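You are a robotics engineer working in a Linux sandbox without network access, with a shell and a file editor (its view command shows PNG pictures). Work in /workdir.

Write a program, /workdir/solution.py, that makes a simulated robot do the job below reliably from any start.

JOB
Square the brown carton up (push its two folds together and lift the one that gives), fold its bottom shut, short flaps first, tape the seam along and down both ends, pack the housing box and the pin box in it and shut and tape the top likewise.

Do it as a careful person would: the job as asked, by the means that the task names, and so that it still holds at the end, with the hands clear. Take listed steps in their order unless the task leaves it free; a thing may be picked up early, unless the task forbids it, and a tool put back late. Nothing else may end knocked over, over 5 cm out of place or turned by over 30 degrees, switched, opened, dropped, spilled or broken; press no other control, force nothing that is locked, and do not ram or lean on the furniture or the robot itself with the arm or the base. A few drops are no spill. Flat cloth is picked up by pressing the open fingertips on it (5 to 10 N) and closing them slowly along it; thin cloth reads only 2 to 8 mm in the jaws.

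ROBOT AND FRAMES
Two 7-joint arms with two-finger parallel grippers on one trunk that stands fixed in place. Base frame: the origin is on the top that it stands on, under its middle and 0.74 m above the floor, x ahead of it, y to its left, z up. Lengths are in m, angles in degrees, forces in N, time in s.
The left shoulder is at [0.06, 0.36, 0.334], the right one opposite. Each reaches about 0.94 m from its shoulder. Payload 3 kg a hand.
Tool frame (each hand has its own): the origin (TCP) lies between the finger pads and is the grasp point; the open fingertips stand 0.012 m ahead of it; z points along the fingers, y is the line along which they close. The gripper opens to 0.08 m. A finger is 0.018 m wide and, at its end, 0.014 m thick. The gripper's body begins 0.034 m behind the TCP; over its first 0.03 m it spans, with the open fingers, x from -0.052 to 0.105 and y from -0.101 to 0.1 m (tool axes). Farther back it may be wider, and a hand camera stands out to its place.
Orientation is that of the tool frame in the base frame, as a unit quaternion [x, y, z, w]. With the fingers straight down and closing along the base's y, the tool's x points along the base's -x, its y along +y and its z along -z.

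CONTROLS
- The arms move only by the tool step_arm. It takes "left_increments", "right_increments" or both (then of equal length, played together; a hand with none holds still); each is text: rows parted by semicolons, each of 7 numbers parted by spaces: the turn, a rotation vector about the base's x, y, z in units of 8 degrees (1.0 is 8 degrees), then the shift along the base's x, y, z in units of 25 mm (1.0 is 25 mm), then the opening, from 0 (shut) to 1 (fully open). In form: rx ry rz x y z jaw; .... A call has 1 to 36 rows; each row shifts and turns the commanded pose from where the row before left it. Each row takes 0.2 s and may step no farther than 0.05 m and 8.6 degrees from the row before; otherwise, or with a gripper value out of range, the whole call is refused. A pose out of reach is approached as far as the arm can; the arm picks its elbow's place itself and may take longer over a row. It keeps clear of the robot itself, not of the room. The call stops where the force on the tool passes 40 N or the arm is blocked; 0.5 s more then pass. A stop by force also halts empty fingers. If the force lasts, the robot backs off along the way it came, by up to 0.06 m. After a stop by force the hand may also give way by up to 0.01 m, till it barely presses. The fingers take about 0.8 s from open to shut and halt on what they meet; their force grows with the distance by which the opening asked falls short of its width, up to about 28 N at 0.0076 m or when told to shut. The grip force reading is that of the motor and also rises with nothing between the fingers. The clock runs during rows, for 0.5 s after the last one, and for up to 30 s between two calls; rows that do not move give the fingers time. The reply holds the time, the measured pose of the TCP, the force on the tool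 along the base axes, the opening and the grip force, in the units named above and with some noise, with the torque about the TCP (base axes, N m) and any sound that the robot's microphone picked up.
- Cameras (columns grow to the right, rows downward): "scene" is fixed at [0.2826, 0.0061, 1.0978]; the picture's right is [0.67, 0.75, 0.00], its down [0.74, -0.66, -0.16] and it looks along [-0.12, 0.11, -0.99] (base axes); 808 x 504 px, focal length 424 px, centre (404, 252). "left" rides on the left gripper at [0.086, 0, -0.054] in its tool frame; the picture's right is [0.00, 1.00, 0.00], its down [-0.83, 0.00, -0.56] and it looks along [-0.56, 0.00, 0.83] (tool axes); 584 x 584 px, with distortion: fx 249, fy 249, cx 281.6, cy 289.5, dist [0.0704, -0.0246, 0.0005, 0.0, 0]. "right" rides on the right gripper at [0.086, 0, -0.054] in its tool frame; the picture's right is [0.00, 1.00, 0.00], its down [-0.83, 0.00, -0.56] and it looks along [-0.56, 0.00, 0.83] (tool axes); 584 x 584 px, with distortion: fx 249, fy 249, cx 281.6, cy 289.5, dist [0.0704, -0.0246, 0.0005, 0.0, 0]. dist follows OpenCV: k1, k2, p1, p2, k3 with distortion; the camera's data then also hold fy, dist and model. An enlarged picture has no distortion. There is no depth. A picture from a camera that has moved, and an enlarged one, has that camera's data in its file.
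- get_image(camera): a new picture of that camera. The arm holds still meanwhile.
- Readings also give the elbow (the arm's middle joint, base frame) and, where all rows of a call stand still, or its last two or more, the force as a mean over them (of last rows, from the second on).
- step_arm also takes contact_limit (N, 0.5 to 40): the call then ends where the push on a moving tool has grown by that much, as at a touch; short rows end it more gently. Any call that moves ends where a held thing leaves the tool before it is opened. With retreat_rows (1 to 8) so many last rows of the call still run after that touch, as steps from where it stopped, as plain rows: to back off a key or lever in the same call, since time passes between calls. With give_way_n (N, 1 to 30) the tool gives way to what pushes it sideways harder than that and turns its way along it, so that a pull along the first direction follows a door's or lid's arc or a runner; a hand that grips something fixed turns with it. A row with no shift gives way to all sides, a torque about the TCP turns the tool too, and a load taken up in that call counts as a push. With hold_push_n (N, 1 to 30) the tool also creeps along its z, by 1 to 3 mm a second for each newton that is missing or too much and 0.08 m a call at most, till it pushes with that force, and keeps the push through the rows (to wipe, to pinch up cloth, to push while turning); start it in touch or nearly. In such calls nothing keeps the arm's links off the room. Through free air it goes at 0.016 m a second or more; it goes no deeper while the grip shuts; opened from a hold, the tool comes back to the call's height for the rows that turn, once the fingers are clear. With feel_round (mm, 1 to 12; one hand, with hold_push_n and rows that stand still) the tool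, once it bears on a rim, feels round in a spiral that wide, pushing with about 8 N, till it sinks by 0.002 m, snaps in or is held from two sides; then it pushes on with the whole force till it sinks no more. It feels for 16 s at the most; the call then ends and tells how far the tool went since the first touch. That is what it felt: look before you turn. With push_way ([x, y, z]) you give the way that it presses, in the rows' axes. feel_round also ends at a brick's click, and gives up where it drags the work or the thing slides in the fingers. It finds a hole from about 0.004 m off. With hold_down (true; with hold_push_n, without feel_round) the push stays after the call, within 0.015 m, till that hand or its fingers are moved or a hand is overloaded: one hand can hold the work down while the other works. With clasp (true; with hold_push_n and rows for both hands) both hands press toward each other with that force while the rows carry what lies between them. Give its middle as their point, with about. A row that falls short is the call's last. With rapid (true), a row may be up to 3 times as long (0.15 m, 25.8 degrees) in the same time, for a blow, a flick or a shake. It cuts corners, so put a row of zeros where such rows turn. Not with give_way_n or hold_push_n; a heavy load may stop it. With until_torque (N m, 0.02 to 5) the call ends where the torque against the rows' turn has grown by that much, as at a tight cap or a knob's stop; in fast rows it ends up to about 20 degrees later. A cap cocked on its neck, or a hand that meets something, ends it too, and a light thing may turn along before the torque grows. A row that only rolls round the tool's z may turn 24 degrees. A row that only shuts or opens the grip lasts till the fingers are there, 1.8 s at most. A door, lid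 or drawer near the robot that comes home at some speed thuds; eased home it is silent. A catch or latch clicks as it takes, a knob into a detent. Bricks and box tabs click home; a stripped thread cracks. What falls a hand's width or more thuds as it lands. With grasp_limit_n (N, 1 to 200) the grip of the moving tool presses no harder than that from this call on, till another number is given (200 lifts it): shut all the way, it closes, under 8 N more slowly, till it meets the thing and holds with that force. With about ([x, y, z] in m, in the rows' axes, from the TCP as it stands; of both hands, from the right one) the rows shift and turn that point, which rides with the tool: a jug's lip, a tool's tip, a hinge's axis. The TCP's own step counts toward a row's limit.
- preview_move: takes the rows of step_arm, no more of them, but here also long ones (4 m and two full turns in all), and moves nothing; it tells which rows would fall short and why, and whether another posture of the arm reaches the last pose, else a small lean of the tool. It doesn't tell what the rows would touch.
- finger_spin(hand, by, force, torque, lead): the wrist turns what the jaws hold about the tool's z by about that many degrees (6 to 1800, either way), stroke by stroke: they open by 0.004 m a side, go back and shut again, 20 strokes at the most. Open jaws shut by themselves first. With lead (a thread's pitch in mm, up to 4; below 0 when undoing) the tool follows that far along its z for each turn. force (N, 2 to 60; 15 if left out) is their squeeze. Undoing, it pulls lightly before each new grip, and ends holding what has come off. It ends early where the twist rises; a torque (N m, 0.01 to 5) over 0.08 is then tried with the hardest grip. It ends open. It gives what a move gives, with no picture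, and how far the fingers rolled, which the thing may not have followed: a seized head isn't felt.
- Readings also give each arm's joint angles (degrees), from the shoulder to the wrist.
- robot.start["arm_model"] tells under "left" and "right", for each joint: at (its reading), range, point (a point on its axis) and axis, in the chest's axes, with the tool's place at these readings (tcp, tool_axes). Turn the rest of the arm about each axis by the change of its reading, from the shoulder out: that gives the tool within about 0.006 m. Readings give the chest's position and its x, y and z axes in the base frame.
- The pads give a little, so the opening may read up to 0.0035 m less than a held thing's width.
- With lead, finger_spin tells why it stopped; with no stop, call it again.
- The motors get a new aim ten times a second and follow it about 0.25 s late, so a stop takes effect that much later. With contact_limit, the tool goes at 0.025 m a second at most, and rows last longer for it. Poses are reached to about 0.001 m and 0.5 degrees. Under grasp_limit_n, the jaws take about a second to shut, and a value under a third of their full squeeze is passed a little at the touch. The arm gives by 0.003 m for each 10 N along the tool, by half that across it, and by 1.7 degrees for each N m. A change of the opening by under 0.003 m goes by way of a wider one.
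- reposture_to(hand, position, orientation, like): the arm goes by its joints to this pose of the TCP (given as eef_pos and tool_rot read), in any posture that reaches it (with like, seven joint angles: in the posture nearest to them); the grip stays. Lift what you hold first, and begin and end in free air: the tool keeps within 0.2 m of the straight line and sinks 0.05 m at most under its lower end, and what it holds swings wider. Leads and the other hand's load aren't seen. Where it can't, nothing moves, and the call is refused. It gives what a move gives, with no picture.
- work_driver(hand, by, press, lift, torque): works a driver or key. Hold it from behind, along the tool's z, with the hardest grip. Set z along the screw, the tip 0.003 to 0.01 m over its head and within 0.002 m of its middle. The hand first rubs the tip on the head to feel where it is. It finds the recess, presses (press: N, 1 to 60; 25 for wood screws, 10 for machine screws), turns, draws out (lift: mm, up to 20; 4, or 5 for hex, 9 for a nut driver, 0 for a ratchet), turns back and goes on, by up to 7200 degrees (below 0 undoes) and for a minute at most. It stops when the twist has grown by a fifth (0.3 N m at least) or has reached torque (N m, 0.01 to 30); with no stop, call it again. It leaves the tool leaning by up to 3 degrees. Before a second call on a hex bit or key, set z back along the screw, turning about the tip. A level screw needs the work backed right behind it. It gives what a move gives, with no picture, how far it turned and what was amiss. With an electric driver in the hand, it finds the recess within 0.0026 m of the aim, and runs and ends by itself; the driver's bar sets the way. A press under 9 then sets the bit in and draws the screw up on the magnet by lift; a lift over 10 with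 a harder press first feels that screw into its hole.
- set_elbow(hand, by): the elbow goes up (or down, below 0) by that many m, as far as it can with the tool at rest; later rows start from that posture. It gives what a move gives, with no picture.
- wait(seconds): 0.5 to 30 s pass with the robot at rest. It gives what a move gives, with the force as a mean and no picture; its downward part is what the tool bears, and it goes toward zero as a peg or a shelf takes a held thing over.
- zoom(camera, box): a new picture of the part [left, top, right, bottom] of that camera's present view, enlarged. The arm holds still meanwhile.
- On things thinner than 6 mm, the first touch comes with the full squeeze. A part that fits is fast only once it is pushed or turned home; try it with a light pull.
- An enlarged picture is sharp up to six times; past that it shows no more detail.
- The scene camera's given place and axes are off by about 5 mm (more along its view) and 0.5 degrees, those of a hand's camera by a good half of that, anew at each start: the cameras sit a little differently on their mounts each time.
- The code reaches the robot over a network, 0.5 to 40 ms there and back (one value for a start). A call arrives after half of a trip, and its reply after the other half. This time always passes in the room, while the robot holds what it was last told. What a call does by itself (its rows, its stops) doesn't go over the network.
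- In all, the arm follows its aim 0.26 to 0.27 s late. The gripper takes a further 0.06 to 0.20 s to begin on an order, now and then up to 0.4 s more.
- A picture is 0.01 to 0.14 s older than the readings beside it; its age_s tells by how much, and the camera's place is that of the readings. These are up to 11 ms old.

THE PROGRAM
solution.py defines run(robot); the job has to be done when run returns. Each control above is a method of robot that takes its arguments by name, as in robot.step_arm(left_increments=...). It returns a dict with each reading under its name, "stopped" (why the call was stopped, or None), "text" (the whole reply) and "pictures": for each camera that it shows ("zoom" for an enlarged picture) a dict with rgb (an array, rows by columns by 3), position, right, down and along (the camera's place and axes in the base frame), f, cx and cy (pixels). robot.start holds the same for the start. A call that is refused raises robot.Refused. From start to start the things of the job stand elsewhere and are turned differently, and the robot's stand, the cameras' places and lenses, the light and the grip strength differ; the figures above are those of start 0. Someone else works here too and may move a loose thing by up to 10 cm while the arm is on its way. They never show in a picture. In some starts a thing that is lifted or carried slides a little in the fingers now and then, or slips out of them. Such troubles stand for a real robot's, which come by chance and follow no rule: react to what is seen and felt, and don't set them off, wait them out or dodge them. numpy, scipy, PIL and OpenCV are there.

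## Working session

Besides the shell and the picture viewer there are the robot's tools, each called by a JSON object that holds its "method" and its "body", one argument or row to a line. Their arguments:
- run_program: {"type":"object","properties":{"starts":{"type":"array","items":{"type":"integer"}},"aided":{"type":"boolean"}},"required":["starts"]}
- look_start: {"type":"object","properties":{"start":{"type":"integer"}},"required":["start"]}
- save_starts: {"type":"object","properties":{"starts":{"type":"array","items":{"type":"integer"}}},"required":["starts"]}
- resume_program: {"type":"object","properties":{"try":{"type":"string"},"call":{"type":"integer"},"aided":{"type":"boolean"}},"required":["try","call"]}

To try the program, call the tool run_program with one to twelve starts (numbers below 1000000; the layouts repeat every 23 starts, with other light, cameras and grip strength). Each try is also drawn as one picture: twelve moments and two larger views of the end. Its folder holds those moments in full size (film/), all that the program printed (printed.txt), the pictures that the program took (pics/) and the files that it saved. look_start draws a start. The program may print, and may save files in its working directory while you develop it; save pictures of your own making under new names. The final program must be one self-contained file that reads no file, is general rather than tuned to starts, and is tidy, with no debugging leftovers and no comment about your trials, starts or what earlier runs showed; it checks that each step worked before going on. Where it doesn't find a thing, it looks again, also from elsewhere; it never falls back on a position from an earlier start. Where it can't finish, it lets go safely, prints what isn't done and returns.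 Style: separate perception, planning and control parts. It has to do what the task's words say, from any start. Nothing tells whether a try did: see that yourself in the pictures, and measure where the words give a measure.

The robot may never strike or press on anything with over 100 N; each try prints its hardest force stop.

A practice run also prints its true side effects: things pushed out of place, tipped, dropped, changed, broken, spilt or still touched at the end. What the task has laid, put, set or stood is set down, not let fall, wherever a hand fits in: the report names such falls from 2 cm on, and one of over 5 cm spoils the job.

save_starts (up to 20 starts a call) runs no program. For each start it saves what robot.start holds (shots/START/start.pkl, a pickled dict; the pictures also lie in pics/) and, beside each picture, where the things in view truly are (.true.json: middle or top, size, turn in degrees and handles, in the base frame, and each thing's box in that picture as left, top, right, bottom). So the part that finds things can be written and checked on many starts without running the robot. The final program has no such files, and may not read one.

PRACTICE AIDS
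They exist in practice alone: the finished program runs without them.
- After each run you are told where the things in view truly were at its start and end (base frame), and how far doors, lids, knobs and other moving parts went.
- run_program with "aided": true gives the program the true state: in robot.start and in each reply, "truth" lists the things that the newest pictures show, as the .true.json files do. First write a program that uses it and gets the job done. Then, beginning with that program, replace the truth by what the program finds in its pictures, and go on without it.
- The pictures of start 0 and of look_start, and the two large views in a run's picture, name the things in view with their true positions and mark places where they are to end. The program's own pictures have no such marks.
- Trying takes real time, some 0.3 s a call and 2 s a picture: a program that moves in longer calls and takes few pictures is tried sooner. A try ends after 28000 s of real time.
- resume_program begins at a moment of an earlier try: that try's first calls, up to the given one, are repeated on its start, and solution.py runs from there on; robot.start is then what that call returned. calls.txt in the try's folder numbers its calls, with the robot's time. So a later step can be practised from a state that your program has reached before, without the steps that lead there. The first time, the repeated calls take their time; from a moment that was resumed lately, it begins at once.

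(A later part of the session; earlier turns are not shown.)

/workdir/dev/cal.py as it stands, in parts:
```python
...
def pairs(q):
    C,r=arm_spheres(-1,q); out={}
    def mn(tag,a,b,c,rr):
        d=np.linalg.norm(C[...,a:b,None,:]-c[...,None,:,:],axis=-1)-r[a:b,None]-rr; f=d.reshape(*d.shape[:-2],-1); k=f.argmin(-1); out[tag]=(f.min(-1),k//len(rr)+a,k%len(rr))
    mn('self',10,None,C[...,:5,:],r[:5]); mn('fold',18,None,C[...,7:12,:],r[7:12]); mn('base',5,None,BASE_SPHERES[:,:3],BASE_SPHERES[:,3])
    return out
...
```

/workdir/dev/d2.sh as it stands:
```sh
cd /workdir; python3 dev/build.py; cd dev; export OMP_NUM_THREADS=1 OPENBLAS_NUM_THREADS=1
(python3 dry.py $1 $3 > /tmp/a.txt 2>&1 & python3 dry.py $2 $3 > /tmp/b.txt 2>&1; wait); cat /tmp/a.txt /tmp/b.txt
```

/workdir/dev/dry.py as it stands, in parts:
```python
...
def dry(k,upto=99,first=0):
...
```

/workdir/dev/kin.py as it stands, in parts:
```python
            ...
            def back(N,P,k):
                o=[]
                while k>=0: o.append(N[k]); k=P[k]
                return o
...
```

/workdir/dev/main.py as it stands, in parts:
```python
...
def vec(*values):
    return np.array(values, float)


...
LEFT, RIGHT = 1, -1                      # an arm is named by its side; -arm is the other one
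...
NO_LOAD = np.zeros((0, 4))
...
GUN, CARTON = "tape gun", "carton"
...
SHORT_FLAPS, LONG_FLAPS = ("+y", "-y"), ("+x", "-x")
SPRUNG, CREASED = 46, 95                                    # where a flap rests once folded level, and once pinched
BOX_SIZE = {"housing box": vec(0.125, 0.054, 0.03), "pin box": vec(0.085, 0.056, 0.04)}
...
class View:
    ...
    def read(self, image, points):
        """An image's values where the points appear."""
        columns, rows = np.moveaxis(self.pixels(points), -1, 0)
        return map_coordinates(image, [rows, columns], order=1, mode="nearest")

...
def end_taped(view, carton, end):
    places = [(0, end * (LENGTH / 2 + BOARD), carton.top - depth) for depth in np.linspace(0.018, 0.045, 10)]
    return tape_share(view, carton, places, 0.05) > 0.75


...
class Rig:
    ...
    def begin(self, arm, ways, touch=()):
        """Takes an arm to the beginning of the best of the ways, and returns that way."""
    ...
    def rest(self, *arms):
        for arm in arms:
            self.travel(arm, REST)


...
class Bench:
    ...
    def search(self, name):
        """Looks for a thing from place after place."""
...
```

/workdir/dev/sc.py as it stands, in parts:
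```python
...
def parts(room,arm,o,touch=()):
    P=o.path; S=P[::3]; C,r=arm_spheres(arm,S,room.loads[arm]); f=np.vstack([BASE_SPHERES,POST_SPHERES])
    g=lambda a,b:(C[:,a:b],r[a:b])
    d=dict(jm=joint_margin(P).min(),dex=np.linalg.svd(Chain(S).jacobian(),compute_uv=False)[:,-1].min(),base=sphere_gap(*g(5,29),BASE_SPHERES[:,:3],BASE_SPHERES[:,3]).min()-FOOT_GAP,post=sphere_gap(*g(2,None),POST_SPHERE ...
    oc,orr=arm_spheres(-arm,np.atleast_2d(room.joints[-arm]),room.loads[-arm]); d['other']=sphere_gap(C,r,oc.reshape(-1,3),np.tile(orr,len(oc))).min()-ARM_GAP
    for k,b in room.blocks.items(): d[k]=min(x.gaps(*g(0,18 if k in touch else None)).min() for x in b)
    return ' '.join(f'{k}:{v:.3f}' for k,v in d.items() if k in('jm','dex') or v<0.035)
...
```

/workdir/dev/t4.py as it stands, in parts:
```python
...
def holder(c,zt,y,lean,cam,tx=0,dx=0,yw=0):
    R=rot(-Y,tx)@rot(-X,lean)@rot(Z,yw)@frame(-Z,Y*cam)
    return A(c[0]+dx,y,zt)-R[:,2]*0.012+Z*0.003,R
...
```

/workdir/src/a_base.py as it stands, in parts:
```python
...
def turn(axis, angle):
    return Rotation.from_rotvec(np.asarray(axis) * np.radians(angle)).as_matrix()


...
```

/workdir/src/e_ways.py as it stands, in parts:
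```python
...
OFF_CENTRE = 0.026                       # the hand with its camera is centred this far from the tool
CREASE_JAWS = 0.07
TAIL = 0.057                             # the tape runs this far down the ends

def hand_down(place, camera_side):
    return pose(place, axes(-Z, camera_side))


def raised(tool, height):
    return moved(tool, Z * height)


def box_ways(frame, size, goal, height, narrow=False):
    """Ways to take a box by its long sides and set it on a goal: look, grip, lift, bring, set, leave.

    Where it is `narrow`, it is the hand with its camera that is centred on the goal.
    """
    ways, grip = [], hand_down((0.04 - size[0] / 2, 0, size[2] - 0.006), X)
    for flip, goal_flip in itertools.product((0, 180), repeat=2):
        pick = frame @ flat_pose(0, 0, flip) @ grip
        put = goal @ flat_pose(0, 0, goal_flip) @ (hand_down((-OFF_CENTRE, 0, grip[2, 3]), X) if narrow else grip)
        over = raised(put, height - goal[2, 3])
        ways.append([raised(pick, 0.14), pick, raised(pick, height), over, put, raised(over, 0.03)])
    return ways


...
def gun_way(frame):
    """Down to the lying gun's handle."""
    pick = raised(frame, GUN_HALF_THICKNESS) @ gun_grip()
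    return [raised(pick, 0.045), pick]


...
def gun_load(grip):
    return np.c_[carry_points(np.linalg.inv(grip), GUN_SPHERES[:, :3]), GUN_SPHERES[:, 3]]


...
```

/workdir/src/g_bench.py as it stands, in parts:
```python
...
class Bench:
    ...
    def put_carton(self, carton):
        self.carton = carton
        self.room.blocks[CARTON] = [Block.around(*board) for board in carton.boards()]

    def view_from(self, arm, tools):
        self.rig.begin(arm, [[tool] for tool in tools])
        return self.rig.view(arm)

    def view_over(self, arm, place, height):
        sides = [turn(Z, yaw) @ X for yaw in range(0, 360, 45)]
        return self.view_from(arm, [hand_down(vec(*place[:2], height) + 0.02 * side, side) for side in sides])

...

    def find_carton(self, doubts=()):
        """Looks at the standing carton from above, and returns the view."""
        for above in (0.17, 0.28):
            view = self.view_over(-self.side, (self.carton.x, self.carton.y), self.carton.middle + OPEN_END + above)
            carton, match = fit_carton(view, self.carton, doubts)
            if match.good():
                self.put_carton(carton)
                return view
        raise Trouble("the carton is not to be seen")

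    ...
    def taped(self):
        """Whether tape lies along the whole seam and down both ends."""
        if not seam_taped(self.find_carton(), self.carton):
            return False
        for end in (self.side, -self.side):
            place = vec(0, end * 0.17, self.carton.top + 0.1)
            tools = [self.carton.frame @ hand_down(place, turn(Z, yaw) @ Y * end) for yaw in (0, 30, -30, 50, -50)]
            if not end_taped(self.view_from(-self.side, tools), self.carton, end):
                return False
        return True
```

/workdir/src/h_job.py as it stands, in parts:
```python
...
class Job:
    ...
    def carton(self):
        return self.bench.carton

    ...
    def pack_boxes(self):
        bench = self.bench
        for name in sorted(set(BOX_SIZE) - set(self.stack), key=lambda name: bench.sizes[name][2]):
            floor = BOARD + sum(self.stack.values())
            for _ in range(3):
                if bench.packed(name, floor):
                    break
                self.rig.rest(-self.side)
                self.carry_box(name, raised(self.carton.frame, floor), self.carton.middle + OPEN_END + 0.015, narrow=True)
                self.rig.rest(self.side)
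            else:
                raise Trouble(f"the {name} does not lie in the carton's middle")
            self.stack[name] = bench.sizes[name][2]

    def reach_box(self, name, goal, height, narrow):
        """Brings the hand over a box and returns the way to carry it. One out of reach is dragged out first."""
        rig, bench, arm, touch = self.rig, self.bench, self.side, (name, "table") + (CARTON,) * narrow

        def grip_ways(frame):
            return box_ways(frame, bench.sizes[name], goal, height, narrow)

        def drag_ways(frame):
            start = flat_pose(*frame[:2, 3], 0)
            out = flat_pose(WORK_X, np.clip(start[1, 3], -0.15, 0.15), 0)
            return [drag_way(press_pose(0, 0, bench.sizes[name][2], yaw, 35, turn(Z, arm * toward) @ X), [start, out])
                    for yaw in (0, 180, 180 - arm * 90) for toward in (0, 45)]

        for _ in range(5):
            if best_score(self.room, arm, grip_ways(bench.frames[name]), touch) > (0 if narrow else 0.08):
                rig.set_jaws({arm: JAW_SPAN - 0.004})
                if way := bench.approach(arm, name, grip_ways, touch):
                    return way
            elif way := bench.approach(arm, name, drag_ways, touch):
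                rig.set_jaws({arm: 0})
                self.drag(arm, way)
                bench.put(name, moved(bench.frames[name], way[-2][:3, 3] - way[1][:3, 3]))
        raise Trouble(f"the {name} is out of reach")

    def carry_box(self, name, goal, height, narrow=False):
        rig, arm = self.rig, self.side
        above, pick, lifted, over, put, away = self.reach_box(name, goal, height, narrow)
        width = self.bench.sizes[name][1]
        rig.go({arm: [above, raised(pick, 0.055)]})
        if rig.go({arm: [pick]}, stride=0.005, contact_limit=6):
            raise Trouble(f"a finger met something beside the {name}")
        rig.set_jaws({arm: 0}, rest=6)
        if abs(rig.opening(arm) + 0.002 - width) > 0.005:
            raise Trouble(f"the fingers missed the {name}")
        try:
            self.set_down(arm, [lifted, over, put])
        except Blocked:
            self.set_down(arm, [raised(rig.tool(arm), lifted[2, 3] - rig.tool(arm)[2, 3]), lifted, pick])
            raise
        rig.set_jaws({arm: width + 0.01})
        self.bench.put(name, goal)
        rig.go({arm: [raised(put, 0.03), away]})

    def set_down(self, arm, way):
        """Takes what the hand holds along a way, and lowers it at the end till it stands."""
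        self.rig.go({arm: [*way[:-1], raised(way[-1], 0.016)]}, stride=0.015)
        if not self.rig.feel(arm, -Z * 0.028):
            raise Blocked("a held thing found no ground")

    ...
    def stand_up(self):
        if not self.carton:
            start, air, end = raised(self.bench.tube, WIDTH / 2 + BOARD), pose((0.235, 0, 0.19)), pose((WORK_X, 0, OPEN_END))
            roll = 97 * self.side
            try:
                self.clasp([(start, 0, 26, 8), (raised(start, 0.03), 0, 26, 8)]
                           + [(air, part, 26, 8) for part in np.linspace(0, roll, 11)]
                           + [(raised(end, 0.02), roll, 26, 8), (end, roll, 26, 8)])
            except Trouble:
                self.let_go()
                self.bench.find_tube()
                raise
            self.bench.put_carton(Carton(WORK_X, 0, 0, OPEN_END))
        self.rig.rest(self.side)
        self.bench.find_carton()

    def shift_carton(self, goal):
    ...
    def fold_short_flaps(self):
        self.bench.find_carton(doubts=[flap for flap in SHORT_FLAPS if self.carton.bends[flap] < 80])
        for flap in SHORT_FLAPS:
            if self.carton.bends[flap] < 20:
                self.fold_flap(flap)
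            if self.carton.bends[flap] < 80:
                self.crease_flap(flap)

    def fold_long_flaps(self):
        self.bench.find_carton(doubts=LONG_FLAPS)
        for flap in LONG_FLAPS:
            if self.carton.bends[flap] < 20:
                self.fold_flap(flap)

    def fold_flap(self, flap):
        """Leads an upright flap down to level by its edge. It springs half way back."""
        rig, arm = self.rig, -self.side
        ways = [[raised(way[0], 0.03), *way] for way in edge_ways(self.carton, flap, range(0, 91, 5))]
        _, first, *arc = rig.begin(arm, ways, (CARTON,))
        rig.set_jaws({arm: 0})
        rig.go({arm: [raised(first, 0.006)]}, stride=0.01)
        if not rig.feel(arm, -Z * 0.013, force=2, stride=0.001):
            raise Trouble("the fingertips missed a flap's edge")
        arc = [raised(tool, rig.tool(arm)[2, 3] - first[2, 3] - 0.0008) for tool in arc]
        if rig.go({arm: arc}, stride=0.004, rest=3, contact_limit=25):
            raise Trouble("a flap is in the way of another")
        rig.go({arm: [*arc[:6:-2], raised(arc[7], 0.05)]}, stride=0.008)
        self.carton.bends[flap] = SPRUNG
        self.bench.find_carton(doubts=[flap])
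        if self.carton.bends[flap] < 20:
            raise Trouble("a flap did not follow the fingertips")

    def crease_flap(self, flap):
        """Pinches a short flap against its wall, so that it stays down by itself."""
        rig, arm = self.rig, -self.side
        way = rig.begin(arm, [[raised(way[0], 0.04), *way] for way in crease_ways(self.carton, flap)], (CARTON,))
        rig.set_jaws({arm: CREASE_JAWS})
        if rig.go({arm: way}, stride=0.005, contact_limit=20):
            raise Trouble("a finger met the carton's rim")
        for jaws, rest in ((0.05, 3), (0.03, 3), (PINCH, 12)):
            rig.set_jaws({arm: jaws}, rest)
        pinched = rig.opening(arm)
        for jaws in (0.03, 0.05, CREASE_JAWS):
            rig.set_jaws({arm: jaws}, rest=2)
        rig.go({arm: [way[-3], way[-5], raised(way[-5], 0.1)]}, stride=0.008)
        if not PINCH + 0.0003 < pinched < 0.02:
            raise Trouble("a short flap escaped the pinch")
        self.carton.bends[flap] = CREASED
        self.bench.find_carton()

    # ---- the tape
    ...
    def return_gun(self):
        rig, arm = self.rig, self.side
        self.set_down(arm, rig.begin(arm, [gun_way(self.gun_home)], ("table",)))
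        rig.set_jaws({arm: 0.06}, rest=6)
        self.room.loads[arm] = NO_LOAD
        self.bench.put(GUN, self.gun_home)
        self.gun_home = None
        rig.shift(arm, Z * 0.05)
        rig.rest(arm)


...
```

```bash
    size: np.ndarray = None              # of a box, as it lies
''')
s=s.replace('''    return fit_on_table(view, colour, box_shape(size), [rectangle_of(patch) for patch in patches], floor)''','''    return replace(fit_on_table(view, colour, box_shape(size), [rectangle_of(patch) for patch in patches], floor), size=size)''')
open('/workdir/src/c_see.py','w').write(s)
s=open('/workdir/src/g_bench.py').read()
s=s.replace("replace(best(find_box, BOX_COLOUR[name], size, floor), size=size)","best(find_box, BOX_COLOUR[name], size, floor)")
open('/workdir/src/g_bench.py','w').write(s)
s=open('/workdir/dev/drive.py').read()
s=s.replace("steps[i][1]() if once else job.attempt(steps[i][1])","\n            if once: steps[i][1]()\n            elif not job.attempt(*steps[i]): print('GAVE UP'); break")
s=s.replace("QUIET[0]=i==0; ","QUIET[0]=i==0")
s=s.replace("""    rk=main.ranked""","""    for n in('seam_taped','end_taped'): spy(n,[])
    rk=main.ranked""")
open('/workdir/dev/drive.py','w').write(s)
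s=open('/workdir/dev/dry.py').read()
s=s.replace("        return side\n","        b.side=side\n").replace("b.pick_out=lambda n,v:True","b.pick_out=lambda *a:True")
s=s.replace("main.fit_carton=lambda v,g:(g,Match(0,1,1))","""main.fit_carton=lambda v,g,d:(g,Match(0,1,1))
    main.seam_taped=main.end_taped=lambda *a:True; job.rig.listen=lambda:'snap'
    main.find_box=lambda v,c,size,floor:(lambda f:Match(vec(*f[:2,3],yaw_of(f)),1,1))(b.frames['housing box' if c=='blue' else 'pin box'])
    def pt(*a):
        p=PT(*a)
        if 'bring' not in caller() and 'rating' not in caller(): LOG.append('plan %.2f'%(p.score if p else -9))
        return p
    main.plan_taping=pt""").replace("RK=main.ranked","RK=main.ranked; PT=main.plan_taping")
s=s.replace("return 0.053 if 'box' in c else 0.022 if 'gun' in c else 0.015","return 0.053 if 'box' in c else 0.022 if 'gun' in c else 0.013")
open('/workdir/dev/dry.py','w').write(s)
E
cat dev/build.py; time sh dev/d2.sh 0,1 15,13
```

```text
import glob,sys
def source(): return '\n\n'.join(open(f).read() for f in sorted(glob.glob('/workdir/src/[a-z]_*.py')))
if __name__=='__main__':
    s=source(); open('/workdir/dev/main.py','w').write(s); compile(s,'main','exec')
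    if len(sys.argv)>1: open('/workdir/solution.py','w').write(s)
== 0 side 1 43s
   !square_up/raise_walls err0.000 jm22 gap-0.005
   !square_up/raise_walls err0.000 jm23 gap-0.005
   plan 0.56
   tape/taped 0.15 jm:16.500 dex:0.138 other:0.004
   pack_boxes/carry_box/reach_box 0.04 jm:16.990 dex:0.054 base:0.028 other:0.030 housing box:-0.008 pin box:0.003 carton:0.001
   pack_boxes/carry_box/reach_box 0.04 jm:16.990 dex:0.054 base:0.030 other:0.029 housing box:-0.000 pin box:0.003 carton:0.008
   fold_short_flaps/fold_flap 0.20 jm:3.194 dex:0.086 carton:0.031
   fold_short_flaps/crease_flap 0.28 jm:4.427 dex:0.126 post:0.009 carton:0.014
   plan 0.83
   tape/taped none
   FAIL 11 tape the top: the right arm cannot get at it
== 1 side 1 43s
   !square_up/raise_walls err0.000 jm22 gap-0.005
   !square_up/raise_walls err0.000 jm23 gap-0.005
   plan 0.56
   tape/taped 0.15 jm:16.500 dex:0.138 other:0.004
   pack_boxes/carry_box/reach_box 0.04 jm:16.990 dex:0.054 base:0.028 other:0.030 housing box:-0.008 pin box:0.003 carton:0.001
   pack_boxes/carry_box/reach_box 0.04 jm:16.990 dex:0.054 base:0.030 other:0.029 housing box:-0.000 pin box:0.003 carton:0.008
   fold_short_flaps/fold_flap 0.20 jm:3.194 dex:0.086 carton:0.031
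   fold_short_flaps/crease_flap 0.28 jm:4.427 dex:0.126 post:0.009 carton:0.014
   plan 0.83
   tape/taped none
   FAIL 11 tape the top: the right arm cannot get at it
== 15 side -1 42s
   park_boxes/carry_box/reach_box 0.11 jm:41.213 dex:0.096 base:0.020 other:0.030 housing box:-0.008 pin box:0.003
   park_boxes/carry_box/reach_box 0.11 jm:41.213 dex:0.096 base:0.020 other:0.032 housing box:-0.000 pin box:0.003
   !square_up/raise_walls err0.000 jm22 gap-0.005
   !square_up/raise_walls err0.000 jm23 gap-0.005
   plan 0.85
   pack_boxes/carry_box/reach_box 0.04 jm:16.990 dex:0.054 base:0.028 other:0.030 housing box:-0.008 pin box:0.003 carton:0.001
   pack_boxes/carry_box/reach_box 0.04 jm:16.990 dex:0.054 base:0.030 other:0.029 housing box:-0.000 pin box:0.003 carton:0.008
   fold_short_flaps/fold_flap 0.20 jm:3.194 dex:0.086 carton:0.031
   fold_short_flaps/crease_flap 0.28 jm:4.427 dex:0.126 post:0.009 carton:0.014
   plan 0.39
   tape/taped none
   FAIL 11 tape the top: the left arm cannot get at it
== 13 side -1 44s
   !square_up/raise_walls err0.000 jm22 gap-0.005
   !square_up/raise_walls err0.000 jm23 gap-0.005
   plan 0.75
   tape/take_gun/free_gun 0.25 jm:5.174 dex:0.064 base:0.006 tape gun:0.001
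   tape/take_gun 0.22 jm:6.339 dex:0.016 base:0.007 tape gun:-0.030
   !tape/take_gun err0.006 jm4 gap0.005
   tape/return_gun 0.22 jm:6.339 dex:0.016 base:0.007 leaflet:0.015
   !tape/return_gun/set_down err0.005 jm6 gap0.007
   !tape/return_gun err0.005 jm4 gap0.005
   pack_boxes/carry_box/reach_box 0.04 jm:16.990 dex:0.054 base:0.028 other:0.030 housing box:-0.008 pin box:0.003 carton:0.001
   pack_boxes/carry_box/reach_box 0.04 jm:16.990 dex:0.054 base:0.030 other:0.029 housing box:-0.000 pin box:0.003 carton:0.008
   fold_short_flaps/fold_flap 0.20 jm:3.194 dex:0.086 carton:0.031
   fold_short_flaps/crease_flap 0.28 jm:4.427 dex:0.126 post:0.009 carton:0.014
   plan 0.17
   tape/taped none
   FAIL 11 tape the top: the left arm cannot get at it
real	1m26.323s
user	2m46.885s
sys	0m3.753s
```

```bash
cd /workdir; cat > dev/ed.py <<'E'
def sub(f,*pairs):
    p='/workdir/'+f; s=open(p).read()
    for a,b in zip(pairs[::2],pairs[1::2]):
        assert s.count(a)>=1,('missing',a)
        s=s.replace(a,b)
    open(p,'w').write(s)
E
cd dev; python3 - <<'E'
from ed import sub
sub('src/g_bench.py','''    def find_carton(self, doubts=()):
        """Looks at the standing carton from above, and returns the view."""
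        for above in (0.17, 0.28):
            view = self.view_over(-self.side, (''','''    def find_carton(self, doubts=(), arm=None):
        """Looks at the standing carton from above, and returns the view."""
        arm = arm or -self.side
        self.rig.rest(-arm)
        for above in (0.17, 0.28):
            view = self.view_over(arm, (''',
'''            place = vec(0, end * 0.17, self.carton.top + 0.1)
            tools = [self.carton.frame @ hand_down(place, turn(Z, yaw) @ Y * end) for yaw in (0, 30, -30, 50, -50)]
            if not end_taped(self.view_from(-self.side, tools), self.carton, end):''',
'''            self.rig.rest(end)
            place = vec(0, end * 0.15, self.carton.top + 0.08)
            tools = [self.carton.frame @ hand_down(place, turn(Z, yaw) @ Y * end) for yaw in (0, 25, -25)]
            if not end_taped(self.view_from(-end, tools), self.carton, end):''')
sub('src/e_ways.py','''look, grip, lift, bring, set, leave.''','''look, grip, lift, bring, lower, leave.''',
"over, put, raised(over, 0.03)])","over, raised(put, HOVER), raised(over, 0.03)])",
"CREASE_JAWS = 0.07\n","HOVER = 0.016                            # from this height on, a held thing is lowered by feel\nCREASE_JAWS = 0.07\n")
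sub('src/h_job.py',"[*way[:-1], raised(way[-1], 0.016)]","way","-Z * 0.028","-Z * (HOVER + 0.012)",
"lifted, pick])\n            raise","lifted, raised(pick, HOVER)])\n            raise",
"raised(put, 0.03), away","raised(put, 0.015), away",
'''        self.set_down(arm, rig.begin(arm, [gun_way(self.gun_home)], ("table",)))''','''        _, home = rig.begin(arm, [gun_way(self.gun_home)], ("table",))
        self.set_down(arm, [raised(home, HOVER)])''',
'''(name, "table") + (CARTON,) * narrow''','''(name, "table") + (CARTON, *BOX_SIZE) * narrow''',
"> (0 if narrow else 0.08):","> 0.08:",
'''        self.rig.rest(self.side)
        self.bench.find_carton()
''','''        self.bench.find_carton()
''',
'''                self.rig.rest(self.side)
            else:''','''            else:''',
'''        self.bench.find_carton(doubts=[flap for flap in SHORT_FLAPS if self.carton.bends[flap] < 80])
        for flap in SHORT_FLAPS:
            if self.carton.bends[flap] < 20:
                self.fold_flap(flap)
            if self.carton.bends[flap] < 80:
                self.crease_flap(flap)
''','''        """Each is folded by the arm from the other side, which has more room there."""
        for arm in (-self.side, self.side):
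            flap = "+y" if arm == RIGHT else "-y"
            if self.carton.bends[flap] < 80:
                self.bench.find_carton([flap], arm)
                if self.carton.bends[flap] < 20:
                    self.fold_flap(arm, flap)
                self.crease_flap(arm, flap)
''',
"find_carton(doubts=LONG_FLAPS)","find_carton(LONG_FLAPS)",
"                self.fold_flap(flap)","                self.fold_flap(-self.side, flap)",
'''def fold_flap(self, flap):
        """Leads an upright flap down to level by its edge. It springs half way back."""
        rig, arm = self.rig, -self.side''','''def fold_flap(self, arm, flap):
        """Leads an upright flap down to level by its edge. It springs half way back."""
        rig = self.rig''',
"find_carton(doubts=[flap])","find_carton([flap], arm)",
'''def crease_flap(self, flap):
        """Pinches a short flap against its wall, so that it stays down by itself."""
        rig, arm = self.rig, -self.side''','''def crease_flap(self, arm, flap):
        """Pinches a short flap against its wall, so that it stays down by itself."""
        rig = self.rig''',
'''        self.carton.bends[flap] = CREASED
        self.bench.find_carton()
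''','''        self.bench.put_carton(replace(self.carton, bends={**self.carton.bends, flap: CREASED}))
''',
'''        self.carton.bends[flap] = SPRUNG
''','''        self.bench.put_carton(replace(self.carton, bends={**self.carton.bends, flap: SPRUNG}))
''')
sub('dev/dry.py',"LOG.append('plan %.2f'%(p.score if p else -9))","""LOG.append('plan %.2f'%(p.score if p else -9)+f' x{a[2].x:.3f} g{p.gun.score:.2f} h{p.holder.score:.2f} b{p.backstop.score:.2f} '+(' | '.join(parts(replace(a[0],loads={a[1]:gun_load(a[3]),-a[1]:NO_LOAD}),m,o,(CARTON,)) for m,o in((a[1],p.gun),(-a[1],p.holder),(-a[1],p.backstop))) if p.score<0.45 else ''))""")
E
cd ..; time sh dev/d2.sh 0,11 15,13
```

```text
== 0 side 1 42s
   !square_up/raise_walls err0.000 jm22 gap-0.005
   !square_up/raise_walls err0.000 jm23 gap-0.005
   plan 0.56 x0.190 g0.59 h1.48 b0.52 
   !pack_boxes/carry_box/set_down err0.000 jm19 gap-0.008
   !pack_boxes/carry_box err0.000 jm17 gap-0.008
   plan 0.83 x0.205 g0.78 h1.48 b1.42 
== 11 side -1 39s
   !square_up/raise_walls err0.000 jm22 gap-0.005
   !square_up/raise_walls err0.000 jm23 gap-0.005
   plan 0.95 x0.205 g0.94 h0.90 b1.48 
   !pack_boxes/carry_box/set_down err0.000 jm19 gap-0.008
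   !pack_boxes/carry_box err0.000 jm17 gap-0.008
   plan 0.39 x0.180 g0.43 h0.36 b1.48 jm:15.855 dex:0.076 base:0.017 self:0.013 other:-0.050 pin box:0.023 leaflet:0.019 | jm:8.104 dex:0.027 carton:0.023 | jm:24.195 dex:0.165
== 15 side -1 40s
   !square_up/raise_walls err0.000 jm22 gap-0.005
   !square_up/raise_walls err0.000 jm23 gap-0.005
   plan 0.85 x0.205 g0.81 h0.90 b1.48 
   !pack_boxes/carry_box/set_down err0.000 jm19 gap-0.008
   !pack_boxes/carry_box err0.000 jm17 gap-0.008
   plan 0.39 x0.180 g0.36 h0.36 b1.48 jm:15.855 dex:0.076 base:0.017 self:0.013 other:-0.050 pin box:0.023 leaflet:0.011 | jm:8.104 dex:0.027 carton:0.023 | jm:24.195 dex:0.165
== 13 side -1 42s
   !square_up/raise_walls err0.000 jm22 gap-0.005
   !square_up/raise_walls err0.000 jm23 gap-0.005
   plan 0.75 x0.205 g0.71 h0.97 b1.48 
   tape/take_gun/free_gun 0.25 jm:5.174 dex:0.064 base:0.006 tape gun:0.001
   tape/take_gun 0.22 jm:6.339 dex:0.016 base:0.007 tape gun:-0.030
   !tape/take_gun err0.006 jm4 gap0.005
   tape/return_gun 0.22 jm:6.339 dex:0.016 base:0.007 leaflet:0.015
   !tape/return_gun/set_down err0.005 jm6 gap0.007
   !tape/return_gun err0.005 jm4 gap0.005
   !pack_boxes/carry_box/set_down err0.000 jm19 gap-0.008
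   !pack_boxes/carry_box err0.000 jm17 gap-0.008
   plan 0.17 x0.180 g0.14 h0.36 b1.48 jm:15.855 dex:0.076 base:0.017 self:0.013 other:-0.050 pin box:0.023 leaflet:0.002 | jm:8.104 dex:0.027 carton:0.023 | jm:24.195 dex:0.165
real	1m22.668s
user	2m38.773s
sys	0m3.629s
```

```bash
cd /workdir; cat >> dev/drive.py <<'E'
def quiet(robot,**k):
    out=sys.stdout; t=time.time()
    with open('log.txt','w',buffering=1) as f:
        sys.stdout=f
        try: run(robot,**{'once':False,**k})
        finally: sys.stdout=out
    L=open('log.txt').read().split('\n'); print(*[l[:170] for l in L if l.startswith(('While','GAVE','FAILED','== reached','main.','Not done')) or 'Error' in l][-12:],f'real {time.time()-t:.0f}s',sep='\n')
E
cat > solution.py <<'E'
import sys; sys.path.insert(0,'/workdir/dev'); import drive
def run(robot): drive.quiet(robot,verbose=True)
E
```

```text
(no output)
```

{"method": "run_program", "body": {
  "starts": [1,15],
  "aided": true
}}

```text
start 1: the program ran to its end; ended at 562 s after 278 calls; force stops 2, the hardest at 40 N; side effects: none; picture: runs/076_start1/film.png
truly, at the start (base frame, m): housing box middle [0.193, -0.101, 0.015], turned 100.0 degrees; brown carton inside top [0.16, 0.115, 0.089], turned 90.0 degrees; pin box middle [0.004, -0.161, 0.02], turned -43.0 degrees; brown carton back bottom flap middle [0.209, 0.285, 0.012], turned to 0.0 degrees (shut 90.0, open 0.0)
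truly, at the end (base frame, m): brown carton middle [0.203, -0.056, 0.002], turned 88.0 degrees; housing box middle [0.25, -0.277, 0.015], turned -7.0 degrees; brown carton inside top [0.248, -0.057, 0.089], turned 88.0 degrees; pin box middle [0.266, -0.357, 0.02], turned 0.0 degrees
truly, parts that move: brown carton back bottom flap turns from 90 (shut) to 0 (open) degrees: 0 at the start, 0 to 0.4 on the way, 0.4 at the end; brown carton left bottom flap turns from 90 (shut) to 0 (open) degrees: 0 at the start, 0 to 1.7 on the way, 0.1 at the end; brown carton front bottom flap turns from 90 (shut) to 0 (open) degrees: 0 at the start, 0 to 0.6 on the way, 0.2 at the end; brown carton left wall turns from 90 (shut) to 0 (open) degrees: 2 at the start, 2 to 89.5 on the way, 2 at the end; brown carton left top flap turns from 90 (shut) to 0 (open) degrees: 0 at the start, 0 to 0 on the way, -0 at the end; brown carton front top flap turns from 90 (shut) to 0 (open) degrees: 0 at the start, 0 to 0.6 on the way, 0.3 at the end; brown carton back wall turns from 90 (shut) to 0 (open) degrees: 178 at the start, 90.5 to 178 on the way, 178 at the end; brown carton back top flap turns from 90 (shut) to 0 (open) degrees: 0 at the start, 0 to 0 on the way, 0 at the end
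While trying to square the carton up: stopped in row 12 (left hand): the force on the tool passed its limit at 40 N (the readings are from after the stop); the commanded 
While trying to square the carton up: a hand came down on the carton.
While trying to square the carton up: the carton does not stay square.
While trying to square the carton up: the carton does not stay square.
While trying to square the carton up: stopped in row 12 (left hand): the force on the tool passed its limit at 40 N (the readings are from after the stop); the commanded 
GAVE UP
real 487s

start 15: the program ran to its end; ended at 1226 s after 641 calls; force stops 4, the hardest at 45 N; side effects: none; picture: runs/076_start15/film.png
truly, at the start (base frame, m): housing box middle [0.043, 0.199, 0.015], turned -159.0 degrees; brown carton inside top [0.124, -0.112, 0.089], turned -80.0 degrees; pin box middle [0.192, 0.217, 0.02], turned -22.0 degrees; leaflet middle [0.49, -0.091, 0.133], turned -76.0 degrees; brown carton back top flap middle [0.289, -0.256, 0.012], turned to 0.0 degrees (shut 90.0, open 0.0); clipboard middle [0.5, 0.38, 0.009], turned -84.0 degrees; red tape gun middle [0.246, -0.492, 0.029], turned 3.0 degrees; brown carton back wall middle [0.196, -0.272, 0.012], turned to 178.0 degrees (shut 90.0, open 0.0); brown carton front top flap middle [0.26, -0.088, 0.002], turned to 0.0 degrees (shut 90.0, open 0.0); brown carton left top flap middle [0.25, -0.054, 0.009], turned to 0.0 degrees (shut 90.0, open 0.0)
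truly, at the end (base frame, m): brown carton middle [0.118, -0.026, 0.137], turned -91.0 degrees; brown carton inside top [0.205, -0.027, 0.181], turned -91.0 degrees
truly, parts that move: brown carton back top flap turns from 90 (shut) to 0 (open) degrees: 0 at the start, -0.4 to 3.3 on the way, 1.5 at the end; brown carton back wall turns from 90 (shut) to 0 (open) degrees: 178 at the start, 45 to 178 on the way, 92.3 at the end; brown carton front top flap turns from 90 (shut) to 0 (open) degrees: 0 at the start, -0.2 to 8 on the way, 0.3 at the end; brown carton left top flap turns from 90 (shut) to 0 (open) degrees: 0 at the start, 0 to 0.3 on the way, 0.2 at the end; brown carton left wall turns from 90 (shut) to 0 (open) degrees: 2 at the start, 2 to 135 on the way, 87.7 at the end; brown carton back bottom flap turns from 90 (shut) to 0 (open) degrees: 0 at the start, -1.9 to 90.4 on the way, 53.5 at the end; brown carton front bottom flap turns from 90 (shut) to 0 (open) degrees: 0 at the start, -2.1 to 90.4 on the way, 53.5 at the end; brown carton left bottom flap turns from 90 (shut) to 0 (open) degrees: 0 at the start, -0.1 to 164 on the way, 93.2 at the end
While trying to square the carton up: the flat carton does not come to the middle.
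While trying to square the carton up: the flat carton does not come to the middle.
While trying to fold the bottom's short flaps: a thing slipped out of the fingers.
While trying to fold the bottom's short flaps: a thing slipped out of the fingers.
While trying to tape the bottom: the carton does not come to its place.
While trying to tape the bottom: stopped (left hand): the force on the tool passed its limit at 44 N (the readings are from after the stop); the commanded pose is now the
While trying to tape the bottom: stopped in row 4 (left hand): the force on the tool passed its limit at 45 N (the readings are from after the stop); the commanded pose i
While trying to tape the bottom: stopped in row 1 (left hand): the force on the tool passed its limit at 41 N (the readings are from after the stop); the commanded pose i
While trying to tape the bottom: the right arm found no way.
GAVE UP
real 1241s
```

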